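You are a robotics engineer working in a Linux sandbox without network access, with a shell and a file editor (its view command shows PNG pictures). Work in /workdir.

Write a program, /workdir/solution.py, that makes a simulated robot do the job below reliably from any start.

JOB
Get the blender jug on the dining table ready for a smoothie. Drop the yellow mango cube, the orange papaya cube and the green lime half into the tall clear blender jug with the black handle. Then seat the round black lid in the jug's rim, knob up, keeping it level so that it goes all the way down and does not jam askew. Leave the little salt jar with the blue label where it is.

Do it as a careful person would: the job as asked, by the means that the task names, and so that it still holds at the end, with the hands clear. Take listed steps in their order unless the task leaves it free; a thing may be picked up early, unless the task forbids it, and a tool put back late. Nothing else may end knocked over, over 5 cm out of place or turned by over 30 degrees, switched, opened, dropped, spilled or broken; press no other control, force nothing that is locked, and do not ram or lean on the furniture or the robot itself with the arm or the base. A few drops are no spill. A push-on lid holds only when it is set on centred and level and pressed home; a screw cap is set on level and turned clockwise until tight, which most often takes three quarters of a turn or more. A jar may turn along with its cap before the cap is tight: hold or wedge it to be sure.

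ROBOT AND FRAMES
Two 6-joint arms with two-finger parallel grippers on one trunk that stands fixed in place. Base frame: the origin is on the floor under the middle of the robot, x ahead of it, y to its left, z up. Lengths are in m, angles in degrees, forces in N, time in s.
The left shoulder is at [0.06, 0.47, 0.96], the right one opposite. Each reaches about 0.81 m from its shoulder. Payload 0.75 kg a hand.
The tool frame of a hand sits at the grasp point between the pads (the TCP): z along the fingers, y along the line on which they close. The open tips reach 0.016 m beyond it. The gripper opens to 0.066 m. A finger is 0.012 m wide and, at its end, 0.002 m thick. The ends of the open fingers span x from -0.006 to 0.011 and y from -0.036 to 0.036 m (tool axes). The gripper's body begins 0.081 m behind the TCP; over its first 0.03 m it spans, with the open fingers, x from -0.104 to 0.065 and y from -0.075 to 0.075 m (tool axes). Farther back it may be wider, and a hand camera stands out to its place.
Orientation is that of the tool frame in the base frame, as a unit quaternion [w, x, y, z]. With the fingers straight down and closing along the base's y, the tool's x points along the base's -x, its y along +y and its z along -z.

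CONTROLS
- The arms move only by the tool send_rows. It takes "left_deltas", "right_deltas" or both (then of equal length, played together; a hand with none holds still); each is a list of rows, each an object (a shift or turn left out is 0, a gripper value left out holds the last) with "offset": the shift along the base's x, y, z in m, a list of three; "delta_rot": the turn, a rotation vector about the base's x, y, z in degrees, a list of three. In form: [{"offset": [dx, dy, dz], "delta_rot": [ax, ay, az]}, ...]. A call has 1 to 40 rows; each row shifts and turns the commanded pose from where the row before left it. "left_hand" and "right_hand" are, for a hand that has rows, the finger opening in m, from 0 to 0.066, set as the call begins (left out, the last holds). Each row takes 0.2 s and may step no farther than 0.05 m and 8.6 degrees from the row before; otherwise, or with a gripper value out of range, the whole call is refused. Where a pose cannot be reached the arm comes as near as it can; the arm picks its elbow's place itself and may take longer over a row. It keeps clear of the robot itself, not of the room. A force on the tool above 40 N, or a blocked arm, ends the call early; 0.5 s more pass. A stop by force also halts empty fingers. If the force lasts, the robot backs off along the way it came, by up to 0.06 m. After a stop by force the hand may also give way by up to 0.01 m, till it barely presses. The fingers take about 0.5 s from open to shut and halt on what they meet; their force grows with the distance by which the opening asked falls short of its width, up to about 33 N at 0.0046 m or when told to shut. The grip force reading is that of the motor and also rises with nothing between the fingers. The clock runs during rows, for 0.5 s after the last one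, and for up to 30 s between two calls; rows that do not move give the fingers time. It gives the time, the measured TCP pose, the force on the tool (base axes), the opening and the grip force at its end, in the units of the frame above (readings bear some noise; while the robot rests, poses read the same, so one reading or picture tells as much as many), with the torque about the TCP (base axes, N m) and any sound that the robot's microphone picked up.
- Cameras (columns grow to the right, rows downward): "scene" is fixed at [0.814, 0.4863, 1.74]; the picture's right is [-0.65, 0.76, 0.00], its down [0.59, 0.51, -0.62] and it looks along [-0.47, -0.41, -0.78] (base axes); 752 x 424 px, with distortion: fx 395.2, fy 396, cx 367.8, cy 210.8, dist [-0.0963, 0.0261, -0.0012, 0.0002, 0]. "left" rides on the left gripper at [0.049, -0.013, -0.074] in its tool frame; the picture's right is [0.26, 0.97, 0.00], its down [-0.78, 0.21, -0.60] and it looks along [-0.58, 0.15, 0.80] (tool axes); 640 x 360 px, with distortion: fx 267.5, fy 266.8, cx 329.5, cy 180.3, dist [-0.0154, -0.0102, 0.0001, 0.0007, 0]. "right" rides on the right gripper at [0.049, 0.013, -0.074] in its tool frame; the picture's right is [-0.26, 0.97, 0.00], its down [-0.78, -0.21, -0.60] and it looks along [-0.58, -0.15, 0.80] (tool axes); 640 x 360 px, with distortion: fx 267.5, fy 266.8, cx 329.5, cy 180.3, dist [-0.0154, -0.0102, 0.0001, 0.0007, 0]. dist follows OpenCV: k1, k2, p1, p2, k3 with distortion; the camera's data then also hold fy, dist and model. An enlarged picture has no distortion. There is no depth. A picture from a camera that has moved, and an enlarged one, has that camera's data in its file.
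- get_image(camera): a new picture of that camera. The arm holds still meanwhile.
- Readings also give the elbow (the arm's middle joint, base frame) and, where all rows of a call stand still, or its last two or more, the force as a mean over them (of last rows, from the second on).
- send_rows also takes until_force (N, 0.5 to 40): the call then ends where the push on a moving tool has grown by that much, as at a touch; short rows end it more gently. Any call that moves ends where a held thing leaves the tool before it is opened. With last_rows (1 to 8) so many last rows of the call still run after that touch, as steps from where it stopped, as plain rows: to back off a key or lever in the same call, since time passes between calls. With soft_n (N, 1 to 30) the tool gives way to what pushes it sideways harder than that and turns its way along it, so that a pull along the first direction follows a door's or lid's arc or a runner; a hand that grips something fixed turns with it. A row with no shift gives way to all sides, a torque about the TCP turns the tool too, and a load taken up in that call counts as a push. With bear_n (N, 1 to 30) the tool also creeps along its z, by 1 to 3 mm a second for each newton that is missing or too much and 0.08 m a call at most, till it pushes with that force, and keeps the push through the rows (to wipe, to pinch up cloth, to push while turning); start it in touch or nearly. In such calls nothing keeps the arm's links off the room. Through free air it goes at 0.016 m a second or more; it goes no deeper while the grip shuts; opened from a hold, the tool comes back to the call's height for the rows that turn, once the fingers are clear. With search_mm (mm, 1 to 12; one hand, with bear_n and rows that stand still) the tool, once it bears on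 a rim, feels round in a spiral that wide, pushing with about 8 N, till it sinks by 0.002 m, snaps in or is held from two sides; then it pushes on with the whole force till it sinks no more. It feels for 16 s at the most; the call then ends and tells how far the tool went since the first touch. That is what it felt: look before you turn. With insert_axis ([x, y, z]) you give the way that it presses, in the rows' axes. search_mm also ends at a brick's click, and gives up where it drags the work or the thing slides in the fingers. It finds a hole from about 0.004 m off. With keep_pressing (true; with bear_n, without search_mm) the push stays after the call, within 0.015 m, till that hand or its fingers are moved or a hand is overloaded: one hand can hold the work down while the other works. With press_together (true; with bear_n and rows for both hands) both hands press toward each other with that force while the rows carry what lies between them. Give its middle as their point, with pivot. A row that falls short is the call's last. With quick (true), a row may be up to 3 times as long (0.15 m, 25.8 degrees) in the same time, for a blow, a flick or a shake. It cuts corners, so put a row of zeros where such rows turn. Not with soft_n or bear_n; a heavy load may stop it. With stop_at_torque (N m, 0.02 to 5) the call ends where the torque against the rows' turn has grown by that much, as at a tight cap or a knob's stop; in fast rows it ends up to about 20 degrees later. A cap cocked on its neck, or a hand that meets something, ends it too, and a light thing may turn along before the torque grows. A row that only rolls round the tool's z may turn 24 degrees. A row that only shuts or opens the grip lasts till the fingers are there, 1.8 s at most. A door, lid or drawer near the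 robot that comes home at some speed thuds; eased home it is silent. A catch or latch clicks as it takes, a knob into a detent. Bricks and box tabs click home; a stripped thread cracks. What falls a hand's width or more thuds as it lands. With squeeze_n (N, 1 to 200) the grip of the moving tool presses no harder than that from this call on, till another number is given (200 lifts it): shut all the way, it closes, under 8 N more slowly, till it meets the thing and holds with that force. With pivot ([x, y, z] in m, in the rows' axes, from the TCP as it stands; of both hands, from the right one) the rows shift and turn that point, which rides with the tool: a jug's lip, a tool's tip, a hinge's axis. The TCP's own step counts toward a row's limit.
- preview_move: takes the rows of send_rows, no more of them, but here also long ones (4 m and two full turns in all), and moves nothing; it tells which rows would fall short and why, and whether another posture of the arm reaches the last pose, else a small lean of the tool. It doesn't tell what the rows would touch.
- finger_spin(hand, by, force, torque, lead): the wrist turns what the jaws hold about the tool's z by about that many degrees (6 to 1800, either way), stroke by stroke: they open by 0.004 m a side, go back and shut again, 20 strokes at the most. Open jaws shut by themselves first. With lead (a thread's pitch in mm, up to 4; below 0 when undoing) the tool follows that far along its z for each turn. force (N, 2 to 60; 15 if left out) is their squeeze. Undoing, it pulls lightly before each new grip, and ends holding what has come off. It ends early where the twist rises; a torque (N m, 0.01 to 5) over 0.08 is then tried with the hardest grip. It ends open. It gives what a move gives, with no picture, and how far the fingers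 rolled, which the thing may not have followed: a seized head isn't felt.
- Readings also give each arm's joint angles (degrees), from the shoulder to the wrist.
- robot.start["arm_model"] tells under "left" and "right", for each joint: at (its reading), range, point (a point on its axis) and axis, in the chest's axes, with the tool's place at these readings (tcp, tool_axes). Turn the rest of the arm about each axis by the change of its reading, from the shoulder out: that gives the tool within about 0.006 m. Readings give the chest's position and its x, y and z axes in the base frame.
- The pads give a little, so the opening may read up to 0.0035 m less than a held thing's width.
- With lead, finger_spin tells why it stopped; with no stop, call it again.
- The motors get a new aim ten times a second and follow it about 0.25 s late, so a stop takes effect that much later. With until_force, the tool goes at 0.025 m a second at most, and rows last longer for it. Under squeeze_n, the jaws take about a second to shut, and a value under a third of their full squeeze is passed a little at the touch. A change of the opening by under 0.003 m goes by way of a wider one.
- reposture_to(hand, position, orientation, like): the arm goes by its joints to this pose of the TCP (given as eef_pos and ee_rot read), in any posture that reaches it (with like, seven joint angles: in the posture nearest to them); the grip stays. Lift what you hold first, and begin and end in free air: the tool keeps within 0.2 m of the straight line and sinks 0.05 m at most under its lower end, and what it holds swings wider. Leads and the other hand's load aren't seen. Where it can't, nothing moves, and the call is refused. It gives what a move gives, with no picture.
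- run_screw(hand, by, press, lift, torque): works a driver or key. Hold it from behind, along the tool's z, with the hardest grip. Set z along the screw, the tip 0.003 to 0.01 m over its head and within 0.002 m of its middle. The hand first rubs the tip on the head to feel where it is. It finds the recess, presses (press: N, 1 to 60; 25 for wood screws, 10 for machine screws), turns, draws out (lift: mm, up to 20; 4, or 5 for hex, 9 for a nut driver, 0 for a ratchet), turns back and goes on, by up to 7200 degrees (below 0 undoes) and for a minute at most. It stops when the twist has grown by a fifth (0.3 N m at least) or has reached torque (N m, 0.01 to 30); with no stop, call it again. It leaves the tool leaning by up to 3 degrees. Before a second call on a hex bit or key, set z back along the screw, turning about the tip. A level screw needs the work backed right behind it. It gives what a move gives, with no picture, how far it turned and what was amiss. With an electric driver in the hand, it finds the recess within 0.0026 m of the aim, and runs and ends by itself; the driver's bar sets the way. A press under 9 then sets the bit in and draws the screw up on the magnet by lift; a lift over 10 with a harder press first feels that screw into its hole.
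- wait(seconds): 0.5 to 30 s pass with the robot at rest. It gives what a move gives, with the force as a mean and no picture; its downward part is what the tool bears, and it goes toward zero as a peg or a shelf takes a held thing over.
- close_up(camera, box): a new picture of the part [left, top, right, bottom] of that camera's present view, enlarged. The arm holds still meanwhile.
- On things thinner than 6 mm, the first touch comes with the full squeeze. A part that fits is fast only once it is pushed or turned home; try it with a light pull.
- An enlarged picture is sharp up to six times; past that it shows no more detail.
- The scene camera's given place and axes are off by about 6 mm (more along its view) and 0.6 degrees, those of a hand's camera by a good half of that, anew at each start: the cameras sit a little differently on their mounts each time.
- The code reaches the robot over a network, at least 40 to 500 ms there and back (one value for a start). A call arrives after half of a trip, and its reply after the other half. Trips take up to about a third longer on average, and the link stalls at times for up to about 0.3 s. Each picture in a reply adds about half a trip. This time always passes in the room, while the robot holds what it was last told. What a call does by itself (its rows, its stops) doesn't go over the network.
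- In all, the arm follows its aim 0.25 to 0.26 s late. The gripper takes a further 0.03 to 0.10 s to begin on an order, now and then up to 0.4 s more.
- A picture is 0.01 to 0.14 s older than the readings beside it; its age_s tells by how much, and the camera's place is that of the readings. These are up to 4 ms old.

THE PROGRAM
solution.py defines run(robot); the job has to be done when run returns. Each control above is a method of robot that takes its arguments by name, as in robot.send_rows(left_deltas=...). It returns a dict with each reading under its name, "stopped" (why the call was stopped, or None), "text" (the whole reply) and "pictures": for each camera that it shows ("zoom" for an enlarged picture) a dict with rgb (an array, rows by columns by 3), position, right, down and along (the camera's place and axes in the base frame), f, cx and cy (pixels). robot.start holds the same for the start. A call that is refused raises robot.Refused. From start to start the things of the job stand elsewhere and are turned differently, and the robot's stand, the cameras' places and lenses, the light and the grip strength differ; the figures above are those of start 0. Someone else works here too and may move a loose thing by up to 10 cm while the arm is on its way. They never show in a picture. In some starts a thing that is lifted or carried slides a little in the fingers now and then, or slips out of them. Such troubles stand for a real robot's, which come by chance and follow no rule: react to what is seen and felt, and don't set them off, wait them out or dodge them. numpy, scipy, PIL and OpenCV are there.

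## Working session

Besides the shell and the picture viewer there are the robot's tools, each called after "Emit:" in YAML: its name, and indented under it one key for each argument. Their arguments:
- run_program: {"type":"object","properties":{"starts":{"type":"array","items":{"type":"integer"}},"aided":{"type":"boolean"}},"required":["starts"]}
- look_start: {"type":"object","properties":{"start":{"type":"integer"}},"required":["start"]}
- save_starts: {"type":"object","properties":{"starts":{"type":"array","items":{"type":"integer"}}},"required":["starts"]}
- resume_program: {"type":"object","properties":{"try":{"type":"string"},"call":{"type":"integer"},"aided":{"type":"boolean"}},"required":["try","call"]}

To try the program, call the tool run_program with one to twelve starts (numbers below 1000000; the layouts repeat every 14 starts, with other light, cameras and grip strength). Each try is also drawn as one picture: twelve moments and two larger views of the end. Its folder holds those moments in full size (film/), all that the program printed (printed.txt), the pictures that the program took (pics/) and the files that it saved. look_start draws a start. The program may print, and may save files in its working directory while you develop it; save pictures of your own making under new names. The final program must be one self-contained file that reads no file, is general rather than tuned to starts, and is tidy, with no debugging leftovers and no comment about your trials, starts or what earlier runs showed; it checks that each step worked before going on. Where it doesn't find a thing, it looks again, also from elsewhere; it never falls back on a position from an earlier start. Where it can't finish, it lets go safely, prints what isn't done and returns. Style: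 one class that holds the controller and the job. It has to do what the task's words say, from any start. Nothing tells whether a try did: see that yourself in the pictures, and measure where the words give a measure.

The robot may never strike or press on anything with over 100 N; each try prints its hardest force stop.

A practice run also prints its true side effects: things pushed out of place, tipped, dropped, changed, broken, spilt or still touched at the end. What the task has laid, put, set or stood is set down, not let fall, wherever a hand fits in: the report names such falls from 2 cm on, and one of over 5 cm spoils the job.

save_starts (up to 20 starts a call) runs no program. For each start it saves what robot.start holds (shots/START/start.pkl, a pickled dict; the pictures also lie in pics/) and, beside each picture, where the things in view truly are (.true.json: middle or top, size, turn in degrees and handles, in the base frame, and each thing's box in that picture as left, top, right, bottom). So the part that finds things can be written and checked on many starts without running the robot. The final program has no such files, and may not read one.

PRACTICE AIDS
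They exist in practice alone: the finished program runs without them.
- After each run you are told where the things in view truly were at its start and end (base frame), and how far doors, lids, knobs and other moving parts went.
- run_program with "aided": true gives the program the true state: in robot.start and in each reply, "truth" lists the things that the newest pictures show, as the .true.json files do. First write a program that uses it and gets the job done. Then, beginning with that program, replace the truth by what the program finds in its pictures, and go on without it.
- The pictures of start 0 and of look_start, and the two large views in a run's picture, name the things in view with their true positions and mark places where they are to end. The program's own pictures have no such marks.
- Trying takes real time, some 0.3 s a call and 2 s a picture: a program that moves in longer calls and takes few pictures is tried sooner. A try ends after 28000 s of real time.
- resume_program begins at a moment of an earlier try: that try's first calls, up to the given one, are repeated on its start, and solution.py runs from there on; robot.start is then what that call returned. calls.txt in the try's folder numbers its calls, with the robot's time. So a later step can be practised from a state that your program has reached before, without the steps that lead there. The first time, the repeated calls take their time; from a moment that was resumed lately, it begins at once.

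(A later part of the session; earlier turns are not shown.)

```bash
cd /workdir && cat src/f_job.py
```

```text
# ---------------------------------------------------------------- the job

TRIES = 5
ON_TABLE = (0.02, 0.02, 0.004, 0.01, 0.01, 1e-3)  # spread of a pose that is sought on the table
ANYWHERE = (0.02, 0.02, 0.02, 0.06, 0.06, 1e-3)
STANDOFFS = ((0.12, 0.025), (0.04, 0.005), (0.0, 0.004))  # how far back from a grasp the hand looks; the miss allowed
SPREADS = ((0.02, 0.02, 0.012), (0.02, 0.02, 0.005), (0.004, 0.004, 0.004))  # the doubt in a place at those looks
HIGH_OVER_RIM, LOW_OVER_RIM = 0.075, 0.02  # where a fruit is carried to, and where it is let go
SEAT = (JUG_HEIGHT - PLUG_DEPTH) * UP  # the seated lid's foot, from the jug's
HOVER, NEAR, HOME = PLUG_DEPTH + 0.035, PLUG_DEPTH + 0.007, -0.004  # heights of the lid above its seat
STEEPEST_TILT = 62 * DEG  # any more and the hand's camera touches the lid
SCOOP_TILT, SCOOP_DEPTH = 62 * DEG, 0.028  # for turning the lid over by its edge
LOWER_TIP = (OPEN / 2 + 0.002, FINGERTIP)


class SmoothieJob:
    """Holds the controller of both arms, what is known of the table, and the steps of the job."""

    def __init__(self, robot):
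        self.robot = robot
        self.state = robot.start
        self.command = {hand: self.joints(hand) for hand in HANDS}
        self.lag = {hand: LAG.copy() for hand in HANDS}
        self.held = dict.fromkeys(HANDS)
        self.load = {hand: np.zeros((0, 4)) for hand in HANDS}  # balls that cover what a hand holds
        self.grip_pose = {}  # where a held thing's foot and its axis lie in the tool frame
        self.mount = {hand: Fit(np.zeros(6), share=0.6) for hand in HANDS}  # errors of the hand cameras' places
        self.scene_shift = np.zeros(3)  # takes the scene camera's frame to that of the arms
        self.cameras = {}  # the newest whole view of each camera
        self.things = {}  # the poses of what stands on the table
        self.lost = set()  # things that are no longer where they were last seen
        self.scene_spots = {}  # where the newest scene picture plainly showed things, without the shift
        self.handle = np.arange(0, 360, 20) * DEG
        self.jug_seen_by = {}  # the jug's pose in each camera that watches the lid go on
        self.failed_grasps = collections.defaultdict(list)  # the tool axes with which a thing could not be taken
        self.in_jug = set()
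        self.lid_seated = self.lid_fell = self.lid_upturned = False
        self.scooped_side = 0  # which way the hand is rolled while it holds the lid by its edge

    # ------------------------------------------------------------ moving

    def pose(self, hand):
        w, x, y, z = self.state[hand + "_ee_rot"]
        return np.array(self.state[hand + "_eef_pos"], float), Rotation.from_quat([x, y, z, w]).as_matrix()

    def joints(self, hand):
        twist = self.state[hand + "_joint angles"][4] * DEG
        return joint_angles(hand, *self.pose(hand), -twist if hand == "left" else twist)

    def wait(self, seconds):
        self.state = self.robot.wait(seconds=seconds)

    def send(self, hand, commands, **options):
        """Commands joint angles one after the other and lets the arm come to rest. False if it was stopped."""
        rows = []
        for command in commands:
            rows += rows_between(hand, self.command[hand], command)
            self.command[hand] = command
        rows.append({"offset": [0.0, 0.0, 0.0]})
        for first in range(0, len(rows), 40):
            self.state = self.robot.send_rows(**{hand + "_deltas": rows[first:first + 40]}, **options)
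            if self.state["stopped"]:
                self.command[hand] = self.joints(hand)
                return False
            if "out of reach" in self.state["text"]:
                self.regain_posture(hand)
                return False
        return True

    def regain_posture(self, hand):
        """After rows that fell short, takes the arm by its joints to a known pose a little higher, wrist bent."""
        position, axes = self.pose(hand)
        for offset in (0.02 * UP, 0.045 * UP, 0.07 * UP, 0.1 * UP, 0.03 * (UP - axes[:, 2])):
            joints = reaching(hand, position + offset, axes)
            if joints is not None and abs(joints[4]) > BENT_WRIST:
                command = joints - self.lag[hand].mean(0)
                goal, goal_axes = tool_pose(hand, command)
                like = np.insert(command * ((-1, 1, 1, -1, 1, -1) if hand == "left" else 1), 2, 0) / DEG
                with contextlib.suppress(self.robot.Refused):
                    self.state = self.robot.reposture_to(
                        hand=hand, position=goal.tolist(), like=like.tolist(),
                        orientation=np.roll(Rotation.from_matrix(goal_axes).as_quat(), 1).tolist())
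                    self.command[hand] = self.joints(hand) if self.state["stopped"] else command
                    return
        self.command[hand] = self.joints(hand) - self.lag[hand].mean(0)

    def follow(self, hand, path, step=0.035):
        """Goes through joint angles, commanding each joint ahead by what its friction and sag hold it back."""
        start = previous = self.joints(hand)
        lead = self.command[hand] - start
        backward, moved, commands = np.zeros(6, int), np.zeros(6, bool), []
        for goal in path:
            moving = np.abs(goal - previous) * LEVERS > 0.0004
            backward = np.where(moving, goal < previous, backward)
            lead = np.where(moving, -self.lag[hand][backward, range(6)], lead)
            count = int(1.4 * travel(goal - previous) / step) + 1
            shares = np.arange(1, count + 1) / count
            eased = shares - 0.1 * np.sin(2 * np.pi * shares)
            commands += [previous + (goal - previous) * moving * share + lead for share in eased]
            previous, moved = goal, moved | moving
        if not self.send(hand, commands):
            return False
        if not self.feels_table(hand):
            self.learn_lag(hand, start, previous, backward, moved)
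        return True

    def learn_lag(self, hand, start, goal, backward, moved):
        """Refines the lag of the joints that were moved, from where they have come to rest."""
        lag, reached, usual_gap = self.lag[hand], self.joints(hand), LAG[1] - LAG[0]
        this_way, other_way, sign = (backward, range(6)), (1 - backward, range(6)), 2 * backward - 1
        if abs(reached[4]) < BENT_WRIST:
            moved = moved & (True, True, True, False, True, False)
        surprise = np.clip(reached - self.command[hand] - lag[this_way], -3 * DEG, 3 * DEG) * moved
        stuck = moved & (np.abs(reached - start) < 0.3 * np.abs(goal - start))
        lag[this_way] += surprise + 0.08 * stuck * sign * usual_gap
        lag[other_way] += surprise * (np.abs(goal - start) > 3 * DEG)  # a long move changes the sag, both ways
        gap = np.clip(sign * (lag[this_way] - lag[other_way]), 0.2 * usual_gap, 2 * usual_gap)
        lag[other_way] = lag[this_way] - sign * gap

    def fingertip_height(self, hand):
        position, axes = self.pose(hand)
        return position[2] + FINGERTIP * axes[2, 2]

    def feels_table(self, hand):
        """Whether the fingertips are low and pushed up harder than the joints' friction can make it seem."""
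        return self.fingertip_height(hand) < TABLE + 0.008 and self.state[hand + "_ft_force"][2] > 13

    def settle(self, hand, goal, tolerance):
        """Corrects what the arm has missed a goal by. False if it was stopped or stays far off."""
        position = tool_pose(hand, goal)[0]
        for _ in range(4):
            if np.linalg.norm(position - self.pose(hand)[0]) < tolerance or self.feels_table(hand):
                break
            if not self.follow(hand, [goal]):
                return False
        return np.linalg.norm(position - self.pose(hand)[0]) < tolerance + 0.03

    def move(self, hand, goal, tolerance=0.006, ignore=None, step=0.035):
        """Goes to joint angles by a way that keeps clear of things. False if there is none or the arm was stopped."""
        for slowing in (1, 2, 3):
            path = None if goal is None else self.route(hand, goal, ignore)
            if path is None:
                return False
            if self.follow(hand, path, step / slowing) and self.settle(hand, goal, tolerance):
                return True
            if self.state["stopped"] and not self.stopped_by_friction(hand):
                break
        return False

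    def stopped_by_friction(self, hand):
        """Whether the last stop was for the force that a stretched arm reads, with nothing near enough to touch."""
        joints = self.joints(hand)
        return ("force" in self.state["stopped"] and joints[2] < EASY_ELBOW + 15 * DEG
                and self.clearance(hand, joints)[0] > 0.015)

    def shift(self, hand, offset, step=0.02):
        """Moves the tool by an offset, or by about as much of it as can be reached without a straight wrist."""
        (position, axes), twist = self.pose(hand), self.joints(hand)[3]
        for share in (1.0, 1.5, 0.7, 0.4, 0.2):
            if np.linalg.norm(position + share * offset - HAND * axes[:, 2] - SHOULDERS[hand]) < REACH + 0.004:
                goal = joint_angles(hand, position + share * offset, axes, twist)
                if straightness(goal)[0] < 0.7 or share < 0.5:
                    return self.follow(hand, [goal], step)
        return False

    def back_off(self, hand, distance=0.06):
        """Draws the hand back along its fingers and upward."""
        return self.shift(hand, distance * unit(0.7 * UP - self.pose(hand)[1][:, 2]))

    def park(self, hand):
        goal = reaching_upright(hand, SHOULDERS[hand] + (0.24, 0.0, 0.2))
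        return travel(goal - self.joints(hand)) < 0.03 or self.move(hand, goal, 0.03, step=0.045)

    def on_jug(self, name):
        return name in self.things and self.things[name][2] > TABLE + 0.1

    def obstacles(self, ignore):
        """Upright cylinders (x, y, radius, top) that cover the things."""
        sizes = {"jug": (JUG_RADIUS, JUG_HEIGHT), "lid": (LID_RADIUS, 0.04), "salt": (JAR_RADIUS, JAR_HEIGHT)}
        cylinders = [(*SHOULDERS["left"][:2], 0.0, TABLE - 1)]
        for name, pose in self.things.items():
            if name == ignore:
                continue
            radius, height = sizes.get(name, (0.025, 0.027))
            top = self.things["lid"][2] + 0.005 if name == "jug" and self.on_jug("lid") else pose[2] + height
            cylinders.append((*pose[:2], radius, top))
            if name == "jug":
                handles = [pose[:3] + 0.095 * level_direction(yaw) for yaw in self.handle]
                cylinders += [(x, y, 0.025, TABLE + 0.187) for x, y, _ in handles]
        return np.array(cylinders)

    def clearance(self, hand, joints, ignore=None, table=True):
        """The least gap from the arm and its load to the things and the other arm, for rows of joint angles."""
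        middles, radii = arm_balls(hand, joints, self.load[hand])
        cylinders = self.obstacles(ignore)
        beside = np.linalg.norm(middles[:, :, None, :2] - cylinders[:, :2], axis=-1) - cylinders[:, 2]
        above = middles[:, :, 2:] - cylinders[:, 3]
        gaps = (np.hypot(beside.clip(0), above.clip(0)) + np.maximum(beside, above).clip(max=0)).min(-1)
        others, other_radii = arm_balls(OTHER[hand], self.joints(OTHER[hand]), self.load[OTHER[hand]])
        gaps = np.minimum(gaps, (np.linalg.norm(middles[:, :, None] - others[0], axis=-1) - other_radii).min(-1))
        if table:
            gaps = np.minimum(gaps, middles[:, :, 2] - TABLE)
        return (gaps - radii).min(-1)

    def waypoints(self, hand, ends):
        """Joint angles to go by between two others: above and behind each, and high and drawn in."""
        points, poses = [], [tool_pose(hand, end) for end in ends]
        for end, (position, axes) in zip(ends, poses):
            for offset in (0.06 * UP, 0.14 * UP, 0.22 * UP, -0.08 * axes[:, 2], 0.1 * UP - 0.12 * axes[:, 2]):
                points.append(reaching(hand, position + offset, axes))
        tilt = min(np.arctan2(np.hypot(*axes[:2, 2]), -axes[2, 2]) for _, axes in poses)
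        for azimuth in np.linspace(ends[0][0], ends[1][0], 3):
            for radius, height in ((0.3, 1.02), (0.3, 1.16), (0.45, 1.02), (0.45, 1.14), (0.58, 1.13), (0.66, 1.12)):
                spot = SHOULDERS[hand] * (1, 1, 0) + radius * level_direction(azimuth) + height * UP
                points.append(reaching_upright(hand, spot, tilt))
        return [point for point in points if point is not None]

    def route(self, hand, goal, ignore):
        """The cheapest path to the goal over waypoints, or None. Nearness to things and strain cost extra."""
        ends = np.array([self.joints(hand), goal])
        nodes = np.array([*ends, *self.waypoints(hand, ends)]) if travel(goal - ends[0]) > 0.02 else ends
        end_gaps, end_places = self.clearance(hand, ends, ignore), arm_frames(hand, ends)[2]
        queue, visited = [(0.0, 0.0, [0])], set()
        while queue:
            _, cost, path = heapq.heappop(queue)
            if path[-1] == 1:
                return list(nodes[path[1:]])
            if path[-1] in visited:
                continue
            visited.add(path[-1])
            samples = np.linspace(nodes[path[-1]], nodes, 24, axis=1).reshape(-1, 6)
            gaps = self.clearance(hand, samples, ignore)
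            from_ends = np.linalg.norm(arm_frames(hand, samples)[2][:, None] - end_places, axis=-1)
            needed = np.minimum((end_gaps + 0.15 * from_ends).min(1) - 0.006, 0.025)
            free = (gaps > needed).reshape(len(nodes), -1).all(1)
            extra = (((0.06 - gaps).clip(0) / 0.02) ** 2 + strain(samples)).reshape(len(nodes), -1).mean(1)
            costs = cost + travel(nodes - nodes[path[-1]]) * (1 + extra) + 0.08
            for k in np.flatnonzero(free):
                if k not in visited:
                    heapq.heappush(queue, (costs[k] + travel(goal - nodes[k]), costs[k], path + [int(k)]))
        return None

    # ------------------------------------------------------------ gripping

    def set_fingers(self, hand, opening, **options):
        return self.send(hand, [self.command[hand]], **{hand + "_hand": opening}, **options)

    def grip(self, hand, name):
        """Shuts the fingers on a thing and lifts it. False if they come up empty."""
        self.set_fingers(hand, 0.0, squeeze_n=200 if name == "lid" else 15)
        position, axes = self.pose(hand)
        foot = self.things.pop(name)[:3]
        if name == "lid":
            balls = [(*(foot + 0.056 * level_direction(a) + 0.016 * UP), 0.018) for a in np.arange(0, 360, 30) * DEG]
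        else:
            balls = [(*(foot + 0.012 * UP), 0.028 if name == "lime" else 0.02)]
        self.held[hand], self.load[hand] = name, np.array(balls)
        self.load[hand][:, :3] = (self.load[hand][:, :3] - position) @ axes
        self.grip_pose[hand] = (foot - position) @ axes, UP @ axes
< truncated lines 262-639 >
...else 18):
                return dropped
            if name in self.in_jug or attempt == TRIES or not self.knows("jug") and not self.find("jug"):
                break
            rim = self.things["jug"][:3] + JUG_HEIGHT * UP
            costs = {hand: self.choose_grasp(hand, name, tilts)[0]
                     + 100 * (self.over_rim(hand, rim, HIGH_OVER_RIM) is None) for hand in HANDS}
            hand = min(HANDS, key=costs.get)
            self.park(OTHER[hand])
            if self.take(hand, name, tilts):
                dropped = costs[hand] < 100 and self.drop_in_jug(hand)
                if self.holds(hand):
                    self.put_down(hand, np.array([0.38, 0.0]))
                    if self.held[hand]:
                        break
            self.park(hand)
        return name in self.in_jug

    # ------------------------------------------------------------ lid

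    def seating_tilts(self, hand):
        """The tilts of the fingers with which a hand can hold the lid level over the jug."""
        knob = self.things["jug"][:3] + SEAT + (HOVER + KNOB_MIDDLE + 0.015) * UP
        joints = reaching_upright(hand, knob, 25 * DEG, 53 * DEG)
        return [] if joints is None else np.arange(np.pi - joints[[1, 2, 4]].sum(), STEEPEST_TILT + 0.01, 4 * DEG)

    def measure_jug(self, camera):
        """Notes the jug's pose as one camera has it, from its newest whole view and then an enlarged one."""
        view = self.without_lid(self.cameras[camera])
        guesses = [self.things["jug"] + upright((x, y, 0)) for x, y in itertools.product((0, -0.016, 0.016), repeat=2)]
        rough = best_fit(view, jug_edges(view), guesses, ANYWHERE, 0.012, retries=30)
        view = self.without_lid(self.zoom(camera, rough.pose[:3], JUG_HEIGHT + 0.08, 0.085))
        fit = best_fit(view, jug_edges(view), [rough.pose, self.things["jug"]], ANYWHERE, 0.008)
        if fit.share > 0.62 and fit.found > 70:
            self.jug_seen_by[camera] = fit.pose
        return camera in self.jug_seen_by

    def post_watcher(self, watcher):
        """Brings a hand to watch the jug, and measures the jug in its view and in the scene's."""
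        self.jug_seen_by = {}
        if not self.find("jug"):
            return False
        for joints in itertools.islice(self.watching(watcher), 2):
            if self.move(watcher, joints, 0.02):
                self.wait(0.5)
                self.look(watcher)
                if self.measure_jug(watcher):
                    break
        self.measure_jug("scene")
        return bool(self.jug_seen_by)

    def measure_in(self, camera, expected, reach):
        """The lid's offset from its seat and its lean, with their covariance, from one picture; or None."""
        jug = self.jug_seen_by[camera]
        view = self.zoom(camera, jug[:3], JUG_HEIGHT + 0.08, 0.085)
        guess = np.r_[place(jug, SEAT + expected[:3]), jug[3:5] + expected[3:], 0.0]
        lid = best_fit(view, lid_edges(view), [guess], (0.02, 0.02, 0.02, 0.15, 0.15, 1e-3), reach, retries=50)
        if lid.share < 0.68 or lid.found < 30:
            return None
        view = self.without_lid(view, lid.pose)
        again = best_fit(view, jug_edges(view), [jug], (0.01, 0.01, 0.0005, 0.002, 0.002, 1e-3), 0.006)
        if again.share < 0.55 or again.found < 30:
            return None
        if np.linalg.norm(again.pose[:2] - jug[:2]) > 0.002:
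            jug = self.jug_seen_by[camera] = again.pose
        offset = (lid.pose[:3] - jug[:3]) @ turn([*jug[3:5], 0]) - SEAT
        line = np.r_[lid.pose[:3] - view["origin"], 0, 0]
        doubt = lid.covariance[:5, :5] + np.outer(line, line) * 0.005 ** 2 + np.diag(np.square([4e-4] * 3 + [0.01] * 2))
        return np.r_[offset, lid.pose[3:5] - jug[3:5]], doubt

    def measure_lid(self, expected, reach=0.008):
        """The lid's offset from its seat (x, y, z) and its lean (about x, y) from the watching cameras, or None."""
        results = [result for camera in self.jug_seen_by if (result := self.measure_in(camera, expected, reach))]
        if not results:
            return None
        weights = [np.linalg.inv(doubt) for _, doubt in results]
        return np.linalg.solve(sum(weights), sum(w @ value for w, (value, _) in zip(weights, results)))

    def measure_held_lid(self, hand, reach):
        """Measures the held lid, and sets the jug's place and the lid's lean in the hand to match."""
        foot, axis = self.load_pose(hand)
        measured = self.measure_lid(np.r_[foot - self.things["jug"][:3] - SEAT, np.cross(UP, axis)[:2]], reach)
        if measured is not None:
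            self.things["jug"][:3] = foot - measured[:3] - SEAT
            self.grip_pose[hand] = self.grip_pose[hand][0], turn([*measured[3:], 0]) @ UP @ self.pose(hand)[1]
        return measured

    def lid_at(self, hand, height, short=0.0):
        """Joint angles that hold the lid at a height over its seat, as level as the arm can, or None."""
        seat = self.things["jug"][:3] + SEAT
        foot = seat + height * UP - short * level_direction(bearing(hand, seat))
        return next((joints for levelling in (1.0, 0.7, 0.4, 0.0)
                     if (joints := self.placing(hand, foot, levelling)) is not None), None)

    def is_home(self, measured):
        return (measured is not None and np.linalg.norm(measured[:2]) < 0.008 and measured[2] < 0.003
                and np.linalg.norm(measured[3:]) < 2.2 * DEG)

    def line_up_lid(self, hand):
        """Brings the lid level and centred to just above the rim. False if that cannot be done or seen."""
        height = HOVER
        if not self.move(hand, self.lid_at(hand, height), 0.003, step=0.025):
            return False
        for attempt in range(9):
            measured = self.measure_held_lid(hand, 0.01 if attempt else 0.02) if self.holds(hand) else None
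            if measured is None:
                return False
            aside, lean = np.linalg.norm(measured[:2]), np.linalg.norm(measured[3:])
            if height == NEAR and aside < 0.0012 + 0.0002 * attempt and lean < (1 + 0.3 * attempt) * DEG:
                return True
            height = NEAR if aside < 0.012 and lean < 4 * DEG else HOVER
            goal = self.lid_at(hand, height)
            if goal is None or not (self.follow(hand, [goal], 0.01) and self.settle(hand, goal, 0.0009)):
                return False
        return False

    def press_lid_home(self, hand):
        """Lowers the lined-up lid into the rim and presses it lightly. Whether it is then seen to be home."""
        free_lag, home = self.lag[hand].copy(), False
        path = [self.lid_at(hand, height) for height in (PLUG_DEPTH, PLUG_DEPTH / 3, HOME)]
        for _ in range(3):
            if any(joints is None for joints in path) or not self.follow(hand, path, 0.004) or not self.holds(hand):
                break
            measured = self.measure_held_lid(hand, 0.008)
            if measured is None or measured[2] > PLUG_DEPTH - 0.003 or np.linalg.norm(measured[3:]) > 4 * DEG:
                break
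            if self.is_home(measured) and len(path) == 1:
                home = True
                break
            path = [self.lid_at(hand, min(measured[2], 0) + HOME)]
        self.lag[hand] = free_lag
        self.send(hand, [self.joints(hand) - free_lag.mean(0)])
        return home

    def seat_lid(self, hand):
        """Seats the held lid while the other hand and the scene camera watch, lets go and checks it."""
        for _ in range(3):
            if not self.holds(hand) or not self.move(hand, self.lid_at(hand, HOVER + 0.02, 0.2), 0.015):
                return
            if not self.holds(hand) or not self.post_watcher(OTHER[hand]):
                return
            if self.line_up_lid(hand) and self.press_lid_home(hand):
                self.release(hand)
                self.things["lid"] = upright(self.things["jug"][:3] + SEAT)
                self.back_off(hand, 0.07)
                self.park(hand)
                return
            self.shift(hand, 0.03 * UP)

    def check_lid(self):
        """Looks whether the lid, with no hand on it, sits in the rim; if it lies askew there, notes its pose."""
        measured = self.measure_lid(np.zeros(5), 0.012)
        self.lid_seated = self.is_home(measured)
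        if measured is not None and measured[2] > -0.02:
            self.things["lid"] = np.r_[self.things["jug"][:3] + SEAT + measured[:3], measured[3:], 0.0]
        else:
            self.things.pop("lid", None)

    def at_edge(self, hand, foot, side, tilt, point, offset):
        """Joint angles with one finger over the other that bring a point of the tool to an offset from a lid's foot.

        The point is given toward the lower finger and along the fingers, the offset ahead and up.
        """
        azimuth = bearing(hand, foot)
        axes = tool_axes(azimuth, tilt) @ turn(side * 90 * DEG * UP)
        goal = foot + offset[0] * level_direction(azimuth) + offset[1] * UP
        return reaching(hand, goal - axes @ (0.0, -side * point[0], point[1]), axes)

    def scooping(self, hand, side):
        """Joint angles that look at the upturned lid, slide the lower finger under its edge, and raise the edge."""
        steps = ((-0.06, 0.05), (-0.015, 0.012), (-0.005, -0.003), (0.03, -0.002), (0.038, 0.018), (0.048, 0.036))
        return [self.at_edge(hand, self.things["lid"][:3], side, SCOOP_TILT, LOWER_TIP, (ahead - LID_RADIUS, up))
                for ahead, up in steps]

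    def laying(self, hand, foot):
        """Joint angles that roll the scooped lid over, set its far edge down, and draw the open hand from under it."""
        far_edge = (PLUG_DEPTH, FINGERTIP - SCOOP_DEPTH + LID_RADIUS + PLUG_RADIUS)
        steps = ((SCOOP_TILT, far_edge, (PLUG_RADIUS, 0.05)), (SCOOP_TILT, far_edge, (PLUG_RADIUS, 0.0)),
                 (SCOOP_TILT, LOWER_TIP, (-0.055, 0.01)), (42 * DEG, LOWER_TIP, (-0.095, 0.01)))
        return [self.at_edge(hand, foot, -self.scooped_side, *step) for step in steps]

    def scoop_room(self, hand, side):
        """The least gap that scooping leaves to other things, and between the wrist and its own shoulder."""
        path = self.scooping(hand, side)
        if any(joints is None for joints in path):
            return -np.inf
        unfolded = np.linalg.norm(arm_frames(hand, path)[1] - SHOULDERS[hand], axis=1) - 0.17
        return min(*self.clearance(hand, path, "lid", table=False), *unfolded)

    def scoop_lid(self, hand, side):
        """Pinches the upturned lid by its edge and lifts it."""
        self.lid_upturned = False
        for _ in range(2):
            arrived = self.move(hand, self.scooping(hand, side)[0], 0.003)
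            seen = upturned_lid_pose(self.look(hand), self.things["lid"], 1.0) if arrived else None
            if seen is None:
                return
            self.things["lid"] = seen
        path = self.scooping(hand, side)
        if self.scoop_room(hand, side) < 0 or not self.move(hand, path[1], 0.002, "lid", 0.015):
            return
        lowered = self.follow(hand, path[2:3], 0.006)
        held_up_by_table = max(self.pose(hand)[0][2] - tool_pose(hand, path[2])[0][2], 0)
        self.things["lid"][2] += held_up_by_table
        if lowered and self.scoop_room(hand, side) > -0.005 and self.follow(hand, self.scooping(hand, side)[3:], 0.006):
            self.set_fingers(hand, 0.0, squeeze_n=200)
            middle = FINGERTIP - SCOOP_DEPTH + LID_RADIUS
            self.load[hand] = np.array([(x, 0.0, middle + z, 0.02) for x, z, _ in lathe((0.056, 0.0), steps=12)])
            self.held[hand], self.scooped_side = "lid", side
        if self.holds(hand):
            del self.things["lid"]
        self.back_off(hand, 0.08)

    def close_jug(self):
        """Gets the lid seated, by way of a place on the table where the hand that reaches the jug can take it."""
        for _ in range(TRIES + 3):
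            if self.lid_seated or not (self.find("jug") and (self.knows("lid") or self.find("lid"))):
                return
            tilts = {hand: self.seating_tilts(hand) for hand in HANDS}
            able = [hand for hand in HANDS if len(tilts[hand])]
            if not able:
                return
            costs = {hand: self.choose_grasp(hand, "lid", tilts[hand])[0] for hand in HANDS}
            direct = min(costs.values()) < np.inf
            if not direct:
                tilts = dict.fromkeys(HANDS, np.arange(25, 61, 5) * DEG)
                costs = {hand: self.choose_grasp(hand, "lid", tilts[hand])[0] for hand in HANDS}
            hand = min(HANDS, key=costs.get)
            self.park(OTHER[hand])
            self.jug_seen_by = {}
            if self.take(hand, "lid", tilts[hand]) and direct:
                self.seat_lid(hand)
            if self.lid_upturned:  # scooped up, it is turned over as it is put down
                hand, side = max(itertools.product(HANDS, (1, -1)), key=lambda way: min(self.scoop_room(*way), 0.05))
                if self.scoop_room(hand, side) < 0:
                    print("The lid lies on its knob where neither hand can turn it over.")
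                    return
                self.park(OTHER[hand])
                self.scoop_lid(hand, side)
            if self.holds(hand):
                self.park(OTHER[hand])
                if not self.put_down(hand, np.array([0.4, 0.3 * SHOULDERS[able[0]][1]])) and self.held[hand]:
                    return
            elif self.jug_seen_by:
                self.park(hand)
                self.check_lid()
            for hand in HANDS:
                self.park(hand)

    # ------------------------------------------------------------ all of it

    def finish(self):
        """Sets down whatever is still held and takes both hands clear."""
        for hand in HANDS * 2:  # what cannot be set down from where it is gets another try from the parked pose
            if self.holds(hand):
                self.put_down(hand, self.pose(hand)[0])
            self.park(hand)

    def run(self):
        added = []
        try:
            for hand in HANDS:
                self.look(hand, self.robot.start["pictures"][hand])
            self.survey(self.robot.start["pictures"]["scene"])
            self.find("salt", looks=1)
            added = [name for name in FRUITS if self.add_fruit(name)]
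            if len(added) == len(FRUITS):
                self.close_jug()
        except self.robot.Refused as refusal:
            print("A call was refused:", refusal)
        with contextlib.suppress(self.robot.Refused):
            self.finish()
        for name in FRUITS:
            if name not in added:
                print(f"Not done: the {name} is not in the jug.")
            elif name not in self.in_jug:
                print(f"Not sure: the {name} was let go over the jug but not seen in it.")
        print("The lid is seated." if self.lid_seated else "Not done: the lid is not seated.")


def run(robot):
    SmoothieJob(robot).run()
```

```bash
cd /workdir && sed -n 258,450p src/f_job.py
```

```text
            balls = [(*(foot + 0.012 * UP), 0.028 if name == "lime" else 0.02)]
        self.held[hand], self.load[hand] = name, np.array(balls)
        self.load[hand][:, :3] = (self.load[hand][:, :3] - position) @ axes
        self.grip_pose[hand] = (foot - position) @ axes, UP @ axes
        if name == "lid" and abs(self.state[hand + "_gripper_width"] - KNOB_WIDTH) > 0.006:
            self.release(hand)
        if name == "lid" and foot[2] < TABLE + 0.1 and self.joints(hand)[2] < EASY_ELBOW:
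            self.back_off(hand)  # straight up would stretch the arm further
        else:
            self.shift(hand, 0.05 * (UP if name == "lid" else -axes[:, 2]), 0.015)
        return self.holds(hand)

    def holds(self, hand):
        """Whether the hand still has its load; if it has not, it is opened."""
        if self.held[hand] and (self.state["stopped"] or self.state[hand + "_finger_force"] < 2):
            self.set_fingers(hand, 0.0)
            self.wait(1.5)
        if self.held[hand] and self.state[hand + "_gripper_width"] < 0.012:
            self.lid_fell |= self.held[hand] == "lid"
            self.release(hand)
        return self.held[hand] is not None

    def release(self, hand):
        self.held[hand], self.load[hand], self.scooped_side = None, np.zeros((0, 4)), 0
        for _ in range(3):
            self.set_fingers(hand, OPEN)
            if self.state[hand + "_gripper_width"] > OPEN - 0.003:
                break

    def load_pose(self, hand):
        """Where the foot of the held thing is, and where its axis points."""
        position, axes = self.pose(hand)
        return position + axes @ self.grip_pose[hand][0], axes @ self.grip_pose[hand][1]

    def placing(self, hand, foot, levelling=1.0):
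        """Joint angles that bring the held thing's foot to a place, upright as far as the levelling says."""
        axes = turn(levelling * np.cross(self.load_pose(hand)[1], UP)) @ self.pose(hand)[1]
        for _ in range(3):
            position = foot - axes @ self.grip_pose[hand][0]
            ahead = axes[:, 2] if axes[2, 2] > -0.97 else -axes[:, 0]
            axes = turn(UP * (bearing(hand, position) - np.arctan2(ahead[1], ahead[0]))) @ axes
        return reaching(hand, foot - axes @ self.grip_pose[hand][0], axes)

    def put_down(self, hand, near):
        """Sets the held thing down, right way up, on a free part of the table, close to a place if it can."""
        options = []
        for spot in itertools.product(np.arange(0.35, 0.56, 0.04), np.arange(-0.22, 0.35, 0.04), [TABLE]):
            path = (self.laying(hand, np.array(spot)) if self.scooped_side
                    else [self.placing(hand, np.array(spot) + height * UP) for height in (0.05, -0.002)])
            if all(joints is not None for joints in path):
                gap = self.clearance(hand, path, table=False).min()
                options.append((np.linalg.norm(spot[:2] - near[:2]) + 20 * max(0.05 - gap, 0), spot, path))
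        for _, spot, (above, down, *out) in sorted(options, key=lambda option: option[0])[:3]:
            if self.move(hand, above) and self.follow(hand, [down], 0.008):
                self.things[self.held[hand]] = upright(spot)
                self.release(hand)
                if out:
                    self.follow(hand, out, 0.008)
                return self.back_off(hand)
            if not self.holds(hand):
                break
        return False

    # ------------------------------------------------------------ looking

    def view_of(self, camera, picture):
        """A picture with its camera's place corrected and the robot's own parts marked as hidden."""
        view = make_view(picture)
        if camera == "scene":
            view["origin"] += self.scene_shift
        else:
            position, axes = self.pose(camera)
            view["origin"] -= axes @ self.mount[camera].pose[:3]
            for side in (1, -1):
                corners = finger_outline(side, self.state[camera + "_gripper_width"])
                root = [corners[k] + (corners[k] - corners[tip]) * more
                        for k, tip in ((0, 1), (4, 3)) for more in (0.3, 0.7, 1)]
                paint(view, view["hidden"], position + np.vstack([corners, root]) @ axes.T, view["f"][0] / 70)
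        ball = rounded_box((2, 2, 2), 1) - UP
        for hand in set(HANDS) - {camera}:
            middles, radii = arm_balls(hand, self.joints(hand), np.zeros((0, 4)))
            for middle, radius in zip(middles[0], radii):
                paint(view, view["hidden"], middle + ball * (radius + 0.008))
        return view

    def check_mount(self, hand, picture):
        """Finds from the fingers in a picture where the camera truly sits on its hand."""
        view, (position, axes) = make_view(picture), self.pose(hand)
        view["origin"], view["axes"] = (view["origin"] - position) @ axes, axes.T @ view["axes"]
        edges = finger_edges(view, self.state[hand + "_gripper_width"])
        fit = best_fit(view, edges, [np.zeros(6)], (0.004, 0.004, 0.004, 0.003, 0.003, 0.006), 0.008)
        if fit.share > self.mount[hand].share:
            self.mount[hand] = fit

    def look(self, camera, picture=None):
        picture = picture or self.robot.get_image(camera=camera)["pictures"][camera]
        if camera in HANDS and self.held[camera] is None and self.mount[camera].share < 0.85:
            self.check_mount(camera, picture)
        self.cameras[camera] = self.view_of(camera, picture)
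        return self.cameras[camera]

    def zoom(self, camera, foot, height, radius):
        """An enlarged view of an upright cylinder; the camera has not moved since its last whole view."""
        whole = self.cameras[camera]
        pixels = project(whole, foot + lathe((radius, -0.02), (radius, height), steps=12))
        size = whole["hidden"].shape[::-1]
        low = np.clip(pixels.min(0), 0, np.subtract(size, 40))
        box = [int(edge) for edge in (*low, *np.clip(pixels.max(0), low + 40, size))]
        return self.view_of(camera, self.robot.close_up(camera=camera, box=box)["pictures"]["zoom"])

    def without_lid(self, view, pose=None):
        """The view with the lid counted as hidden: at a given pose, or else if it is held or on the jug."""
        if pose is None and self.on_jug("lid"):
            pose = self.things["lid"]
        for hand in HANDS:
            if pose is None and self.held[hand] == "lid":
                pose = upright(self.load_pose(hand)[0])
        if pose is None:
            return view
        return dict(view, hidden=paint(view, view["hidden"].copy(), place(pose, np.vstack(LID)), view["f"][0] / 100))

    def locate(self, view, name):
        """The jug's or the lid's pose in a view, sought at its last place and then all over the table, or None."""
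        view = self.without_lid(view)
        edges, parts = (jug_edges(view), [FOOT]) if name == "jug" else (lid_edges(view), LID)
        if name in self.things:
            fit = best_fit(view, edges, [self.things[name]], ON_TABLE, 0.012)
            if fit.share > 0.68 and fit.found > 40:
                return fit.pose
        guesses = [upright(spot) for spot in dark_places(view, parts, WORK_AREA, 8)]
        fit = best_fit(view, edges, guesses, ON_TABLE, 0.015)
        return fit.pose if fit.share > 0.6 and fit.found > (90 if name == "jug" else 50) else None

    def sightings(self, view, names):
        """The poses of the named things that a view shows on the table. Notes the fruit that it shows in the jug."""
        found = {name: self.locate(view, name) for name in {"jug", "lid"} & {"jug", *names}}
        jug = self.things.get("jug") if found["jug"] is None else found["jug"]
        found = {name: standing(pose) for name, pose in found.items() if pose is not None and name in names}
        for name, middle in colour_patches(view):
            if name in names and name not in found and (jug is None or not is_in_jug(view, middle, jug)):
                found[name] = standing(middle)
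        if jug is not None:
            self.note_contents(view, jug, names - set(found))
        return found

    def note_contents(self, view, jug, names):
        for name, middle in colour_patches(view, 0.35):
            name = "mango" if name == "salt" else name  # the glass can pass for the salt jar's body
            if name in names and not self.knows(name) and is_in_jug(view, middle, jug):
                self.in_jug.add(name)
                self.things.pop(name, None)

    def loose_things(self):
        """The things that are to be sought on the table."""
        names = {"jug", "lid", "salt", *FRUITS} - set(self.held.values()) - self.in_jug
        if "mango" in self.held.values():  # held in the air, it can pass for the salt jar's cap
            names.remove("salt")
        return {name for name in names if not self.on_jug(name)}

    def survey(self, picture=None):
        """Brings what is known of the table up to date with the scene camera."""
        view, names = self.look("scene", picture), self.loose_things()
        found, last_jug = self.sightings(view, names), self.things.get("jug")
        self.scene_spots = {}
        for name in names & {*found, *self.things}:
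            pose = found.get(name, self.things.get(name))
            around = pose[:3] + lathe((0.05 if name in ("jug", "lid") else 0.015, 0.02), steps=12)
            plain = visible(view, project(view, around)).mean() > 0.7
            if name in found and (plain or name not in self.things or name in self.lost
                                  or np.linalg.norm(pose[:2] - self.things[name][:2]) > 0.01):
                self.things[name] = np.r_[pose[:5], self.things.get(name, pose)[5]]
                self.lost.discard(name)
                if plain:
                    self.scene_spots[name] = pose[:3] - self.scene_shift
            elif name not in found and plain:
                self.lost.add(name)
        if "jug" in found and (last_jug is None or np.linalg.norm(found["jug"][:2] - last_jug[:2]) > 0.01):
            self.study_jug(first=last_jug is None)

    def study_jug(self, first):
        """Finds the handle in an enlarged view. The jug's size also shows how far off the scene camera's height is."""
        view = self.without_lid(self.zoom("scene", self.things["jug"][:3], JUG_HEIGHT + 0.01, 0.125))
        fit = best_fit(view, jug_edges(view), [self.things["jug"]], (0.02, 0.02, 0.012, 0.012, 0.012, 1e-3), 0.01)
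        self.handle = handle_directions(view, fit.pose) if fit.share > 0.6 else np.arange(0, 360, 20) * DEG
        if first and fit.share > 0.7:
            self.scene_shift[2] += TABLE - fit.pose[2]
            self.survey()

    def watching(self, hand):
        """Joint angles from which the hand's camera sees the whole jug between its fingers, from several sides."""
        rim = self.things["jug"][:3] + JUG_HEIGHT * UP
        for azimuth in bearing(hand, rim) + np.array([0, -20, 20, -40, 40]) * DEG:
            for distance, tilt in itertools.product((0.215, 0.26), (22 * DEG, 30 * DEG)):
```

```bash
cd /workdir && sed -n 450,642p src/f_job.py
```

```text
            for distance, tilt in itertools.product((0.215, 0.26), (22 * DEG, 30 * DEG)):
                position = rim - distance * level_direction(azimuth) + distance * np.tan(45 * DEG - tilt) * UP
                joints = reaching(hand, position + 0.01 * UP, tool_axes(azimuth, tilt))
                if joints is not None and self.clearance(hand, joints)[0] > 0.04:
                    yield joints
                    break

    def lookouts(self, name):
        """Hands with joint angles from which to search the table, and for a fruit first the jug."""
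        if name in FRUITS and "jug" in self.things:
            yield from ((hand, next(self.watching(hand), None)) for hand in HANDS)
        for radius, azimuth in itertools.product((0.28, 0.42), (-45, -15, -75, 10)):
            for hand, side in (("left", 1), ("right", -1)):
                spot = SHOULDERS[hand] + radius * level_direction(side * azimuth * DEG) + 0.21 * UP
                yield hand, reaching_upright(hand, spot)

    def knows(self, name):
        return name in self.in_jug or (name in self.things and name not in self.lost)

    def find(self, name, looks=18):
        """Makes sure where a thing is: by the scene camera and, if that fails, by the hands' cameras from elsewhere."""
        self.survey()
        if name in FRUITS and not self.knows(name) and self.knows("jug"):
            self.note_contents(self.zoom("scene", self.things["jug"][:3], JUG_HEIGHT, 0.1), self.things["jug"], {name})
        for hand, joints in itertools.islice(self.lookouts(name), looks):
            if self.knows(name):
                break
            if self.held[hand] is None and self.move(hand, joints, 0.03):
                missing = {other for other in self.loose_things() if not self.knows(other)}
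                found = self.sightings(self.look(hand), missing)
                self.things.update(found)
                self.lost -= set(found)
                self.park(hand)
        return self.knows(name)

    def note_salt(self, view, middles):
        """Takes the salt jar's place from a close look, if that is better than what is known of it."""
        if not middles or "salt" in self.scene_spots:
            return
        steep = unit(middles[0] - view["origin"])[2] < -0.55
        if "salt" not in self.things or steep and np.linalg.norm(middles[0][:2] - self.things["salt"][:2]) < 0.12:
            self.things["salt"] = standing(middles[0])

    def look_closely(self, hand, name, spread):
        """A thing's pose as the hand's camera sees it, or None. Notes whether a lid that fell lies on its knob."""
        view, last = self.look(hand), self.things[name]
        if name == "lid":
            upturned = upturned_lid_pose(view, last, 1.15) if self.lid_fell and spread == SPREADS[0] else None
            self.lid_upturned = upturned is not None
            return upturned if self.lid_upturned else lid_pose(view, last, spread)
        patches = colour_patches(view)
        self.note_salt(view, [middle for kind, middle in patches if kind == "salt"])
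        middles = [middle for kind, middle in patches if kind == name and np.linalg.norm(middle[:2] - last[:2]) < 0.15]
        return fruit_pose(view, name, middles[0], last, spread) if middles else None

    def align_scene(self, name, limit):
        """Shifts the scene camera's frame so that it has a thing where the hand has just seen it."""
        if name in self.scene_spots:
            change = (self.things[name][:3] - self.scene_spots[name] - self.scene_shift) * (1, 1, 0)
            if np.linalg.norm(change) < limit and np.linalg.norm((self.scene_shift + change)[:2]) < 0.045:
                self.scene_shift += change
                for other in set(self.things) - {name}:
                    self.things[other][:3] += change

    # ------------------------------------------------------------ picking up

    def grasp_point(self, name, axes, standoff=0.0):
        """Where the tool must be to hold a thing with these axes, or to stand back and have it well in view."""
        foot = self.things[name][:3] - axes @ (-0.3 * max(standoff - 0.04, 0), 0.0, standoff)
        if name == "lid":
            return foot + (KNOB_MIDDLE + 0.004) * UP - axes @ (PADS + 0.002 * UP)
        return foot + 0.0125 * UP - axes @ PADS

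    def approach(self, hand, name, grasp, standoff):
        """Joint angles that stand back from a grasp, which is a swing from the arm's plane and a tilt."""
        axes = tool_axes(bearing(hand, self.things[name]) + grasp[0], grasp[1])
        return reaching(hand, self.grasp_point(name, axes, standoff), axes)

    def choose_grasp(self, hand, name, tilts):
        """The best grasp, after its cost: clear of other things, upright, and square on a cube."""
        pose, now, best = self.things[name], self.pose(hand)[1], (np.inf, None)
        for swing, tilt in itertools.product(sorted(np.arange(-90, 91, 7.5) * DEG, key=abs), tilts):
            azimuth = bearing(hand, pose) + swing
            askew = abs((azimuth - pose[5] + 45 * DEG) % (90 * DEG) - 45 * DEG) if name in ("mango", "papaya") else 0
            axes = tool_axes(azimuth, tilt)
            cost = 0.5 * abs(swing) + tilt + (askew / (12 * DEG)) ** 2 + 0.1 * np.linalg.norm(axes - now)
            cost += sum(np.exp(-4 * np.sum((axes - failed) ** 2)) for failed in self.failed_grasps[name])
            if cost < best[0]:
                joints = [self.approach(hand, name, (swing, tilt), standoff) for standoff in (-0.01, 0.04, 0.08, 0.13)]
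                if all(angles is not None for angles in joints):
                    gap = self.clearance(hand, joints, name, table=False).min()
                    cost += (max(0.04 - gap, 0) / 0.012) ** 2 + 2 * np.ptp(np.array(joints)[:, 3])
                    cost += 0.4 * strain(joints).max() + 0.5 * straightness(joints).max()
                    if gap > 0.004 and cost < best[0]:
                        best = (cost, (swing, tilt))
        return best

    def take(self, hand, name, tilts):
        """Steers the hand onto a thing, looking at it from ever closer, then grips and lifts it."""
        stage, grasp, table = 0, None, -np.inf
        for _ in range(14):
            standoff, allowed = STANDOFFS[stage]
            if grasp is None or self.approach(hand, name, grasp, standoff) is None:
                grasp = self.choose_grasp(hand, name, tilts)[1]
            if grasp is None or not self.move(hand, self.approach(hand, name, grasp, standoff), allowed / 2,
                                              name if stage else None, 0.035 if stage < 2 else 0.012):
                break
            if self.feels_table(hand):
                self.things[name][2] = table = max(self.fingertip_height(hand) - 0.001, self.things[name][2] + 0.001)
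                continue
            aimed = self.things[name].copy()
            if stage == 0:
                self.survey()
            seen = self.look_closely(hand, name, SPREADS[stage])
            if seen is not None:
                seen[2] = max(seen[2], table)
                self.things[name] = seen
                self.lost.discard(name)
                self.align_scene(name, 0.012 if stage else 0.04)
                if self.lid_upturned:
                    return False
            elif stage == 0 and np.linalg.norm(self.things[name][:2] - aimed[:2]) < 0.02:
                self.lost.add(name)
                if self.on_jug(name):
                    del self.things[name]
                break
            elif stage == 2 and self.failed_grasps[name]:  # the fingers will tell whether it is there
                return self.grip(hand, name)
            position, axes = self.pose(hand)
            miss = np.inf if seen is None else np.linalg.norm(self.grasp_point(name, axes, standoff) - position)
            if stage == 0:
                stage, grasp = int(miss < allowed), None
            elif miss < allowed and stage == 2:
                return self.grip(hand, name)
            elif miss < allowed:
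                stage += 1
            elif miss > 0.03 or (stage == 2 and miss > 0.009):
                self.failed_grasps[name].append(axes)
                self.back_off(hand, 0.04)
                stage, grasp = (0, None) if miss > 0.03 else (1, grasp)
        self.failed_grasps[name].append(self.pose(hand)[1])
        if stage:
            self.back_off(hand)
        return False

    # ------------------------------------------------------------ fruit

    def over_rim(self, hand, rim, least_height):
        """Joint angles that hold a fruit over the middle of the rim, as low as leaves the hand clear of it; or None."""
        ring = rim + lathe((JUG_RADIUS, 0.0), steps=36)
        for short, more in itertools.product((0.0, 0.012, 0.025), (0.0, 0.01, 0.02, 0.03, 0.045, -0.015)):
            spot = rim - short * level_direction(bearing(hand, rim)) + (least_height + more) * UP
            joints = reaching_upright(hand, spot, 30 * DEG)
            if joints is not None:
                middles, radii = arm_balls(hand, joints, np.zeros((0, 4)))
                if (np.linalg.norm(middles[0, :, None] - ring, axis=-1).min(1) - radii).min() > 0.02:
                    return joints
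        return None

    def rim_from_fruit(self, hand):
        """The middle of the rim in the arm's frame, corrected by where the newest scene picture has the held fruit.

        The fingers hide a part of the fruit, so the picture is trusted only as much as the arm's readings.
        """
        rim, fruit = self.things["jug"][:3] + JUG_HEIGHT * UP, self.pose(hand)[0]
        seen = held_fruit(self.cameras["scene"], self.held[hand], fruit)
        return rim if seen is None else rim + (fruit - seen) / 2

    def drop_in_jug(self, hand):
        """Carries the held fruit over the jug, and lets it go from low down once the jug is seen to be under it."""
        rim, height = self.things["jug"][:3] + JUG_HEIGHT * UP, HIGH_OVER_RIM
        for _ in range(2 * TRIES):
            arrived = self.move(hand, self.over_rim(hand, rim, height), 0.005,
                                step=0.035 if height == HIGH_OVER_RIM else 0.015)
            if not self.holds(hand) or not self.find("jug"):
                return False
            aimed, rim = rim, self.rim_from_fruit(hand)
            miss = np.linalg.norm(rim - aimed)
            if arrived and height == LOW_OVER_RIM and miss < 0.012:
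                self.release(hand)
                self.shift(hand, 0.04 * UP)
                return True
            height = LOW_OVER_RIM if arrived and miss < 0.03 else HIGH_OVER_RIM
        return False

    def add_fruit(self, name):
        """Gets a fruit into the jug, picking it up anew as often as it slips or lands beside it."""
        tilts, dropped = np.arange(0, 51, 5) * DEG, False
        for attempt in range(TRIES + 1):
            if not self.find(name, 6 if dropped else 18):
                return dropped
            if name in self.in_jug or attempt == TRIES or not self.knows("jug") and not self.find("jug"):
                break
```

```bash
cd /workdir && ls runs/039_start181 && grep -n "FAILED" -B32 -A6 runs/039_start181/trace.txt | cut -c1-220 | tail -70
```

```text
calls.txt
film
film.png
log.pkl
pics
printed.txt
solution.py
trace.txt
9-[ 24 t 24.3] grip mango -> True width 0.028
10-[ 27 t 31.3] rim_from_fruit correction (7.3 -1.7 -0.0) tool-rim (-6.7 1.2 77.1)
11-[ 29 t 33.0] rim_from_fruit correction (6.6 -1.4 -0.0) tool-rim (2.5 -1.1 21.4)
12-   .. call 30 heard thud 
13-[ 30 t 34.4] release l at (600.0 87.0 1045.5) tilt 45 jug est (590.3 89.5 820.0) shift (-12.6 5.3 -1.9)
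14-[ 38 t 48.8] look_closely l papaya tilt 40 in tool (-22.0 -11.7 133.8) vs true (620.7 352.4 803.0) lean/yaw (0.1 0.2 72.9) share 0.86
15-[ 42 t 55.6] move l ok=True calls 4 at (619.0 384.7 851.3) err (0.1 0.5 -0.3)
16-[ 43 t 55.6] look_closely l papaya tilt 45 in tool (-11.1 7.8 45.1) vs true (629.3 342.2 806.7) lean/yaw (-0.1 0.1 -14.6) share 0.71
17-[ 48 t 62.2] move l ok=True calls 5 at (627.1 374.4 854.9) err (-0.9 0.4 -0.4)
18-[ 49 t 62.2] look_closely l papaya tilt 45 in tool (1.8 1.9 36.8) vs true (630.0 346.2 807.3) lean/yaw (0.1 0.1 164.6) share 0.71
19-[ 54 t 69.4] move l ok=True calls 5 at (631.3 348.9 831.4) err (1.5 -0.9 3.8)
20-[ 59 t 74.5] move l ok=True calls 5 at (625.9 349.5 833.7) err (-3.9 -0.3 -5.8)
21-[ 60 t 74.5] look_closely l papaya tilt 45 in tool (2.8 5.5 -1.0) vs true (631.3 349.0 812.1) lean/yaw (0.0 0.4 73.8) share 0.83
22-[ 64 t 78.4] look_closely l papaya tilt 45 in tool (5.6 0.0 5.8) vs true (630.9 350.0 811.8) lean/yaw (0.1 0.4 75.1) share 0.74
23-[ 66 t 84.4] grip papaya -> True width 0.0242
24-[ 69 t 91.9] rim_from_fruit correction (3.4 4.2 -0.0) tool-rim (-2.8 -4.5 76.0)
25-[ 71 t 93.8] rim_from_fruit correction (3.8 4.2 -0.0) tool-rim (-1.6 -2.0 19.0)
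26-   .. call 72 heard thud 
27-[ 72 t 95.2] release l at (591.6 80.8 1044.1) tilt 42 jug est (589.2 78.4 820.0) shift (-13.5 -5.9 -1.9)
28-[ 79 t105.7] look_closely l lime tilt 0 in tool (-10.4 28.7 126.1) vs true (292.9 427.3 816.3) lean/yaw (0.1 0.0 0.0) share 0.92
29-[ 82 t107.6] look_closely l lime tilt 0 in tool (-19.6 -7.9 124.1) vs true (288.4 424.1 812.9) lean/yaw (0.0 0.1 0.0) share 0.92
30-[ 85 t111.0] look_closely l lime tilt 0 in tool (-7.8 -7.9 34.6) vs true (292.3 415.6 817.1) lean/yaw (0.1 0.1 -0.0) share 0.85
31-[ 87 t112.2] look_closely l lime tilt 0 in tool (-1.3 1.8 37.7) vs true (293.1 416.7 818.5) lean/yaw (0.1 0.1 -0.0) share 0.92
32-[ 89 t115.0] look_closely l lime tilt 0 in tool (-2.8 -3.0 -1.9) vs true (294.2 412.5 819.3) lean/yaw (0.1 0.2 -0.0) share 0.83
33-[ 91 t116.2] look_closely l lime tilt 0 in tool (-1.5 0.8 -0.7) vs true (294.7 413.3 819.3) lean/yaw (0.1 0.2 0.0) share 0.80
34-[ 93 t120.4] grip lime -> True width 0.0488
35-[ 97 t128.9] rim_from_fruit correction (5.9 -1.7 -0.0) tool-rim (-3.6 3.5 74.7)
36-[ 99 t131.1] rim_from_fruit correction (5.5 -0.8 -0.0) tool-rim (1.5 -1.3 23.7)
37-   .. call 100 heard thud 
38-[100 t132.2] release l at (589.5 90.7 1048.5) tilt 40 jug est (583.1 93.3 820.0) shift (-19.7 8.9 -1.9)
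39-[108 t146.7] look_closely l lid tilt 51 in tool (-23.2 8.2 136.2) vs true (377.9 -202.1 806.4) lean/yaw (7.2 3.8 -0.0) share 0.61
40-[112 t154.3] look_closely l lid tilt 51 in tool (-80.7 -34.3 114.5) vs true (392.7 -316.9 824.2) lean/yaw (3.7 -2.7 0.0) share 0.56
41:[113 t160.7] take lid FAILED
42-[119 t176.7] look_closely l lid tilt 51 in tool (-0.2 10.1 128.0) vs true (381.4 -192.8 798.0) lean/yaw (2.9 -3.3 -0.0) share 0.71
43-[122 t180.9] look_closely l lid tilt 50 in tool (-42.0 -8.4 93.0) vs true (364.8 -183.4 817.0) lean/yaw (-1.6 -2.4 -0.0) share 0.58
44-[125 t188.6] look_closely l lid tilt 55 in tool (-25.6 1.1 144.6) vs true (361.1 -202.1 802.7) lean/yaw (2.7 -1.3 -0.0) share 0.70
45-[128 t198.7] look_closely l lid tilt 51 in tool (-6.4 21.8 45.3) vs true (384.6 -199.4 803.5) lean/yaw (3.9 -3.5 -0.0) share 0.81
46-[133 t204.3] move l ok=True calls 5 at (367.1 -164.6 871.1) err (-1.3 1.5 -2.2)
47-[134 t204.3] look_closely l lid tilt 51 in tool (-1.9 1.3 40.2) vs true (384.9 -198.5 802.6) lean/yaw (4.6 -2.8 -0.0) share 0.88
```

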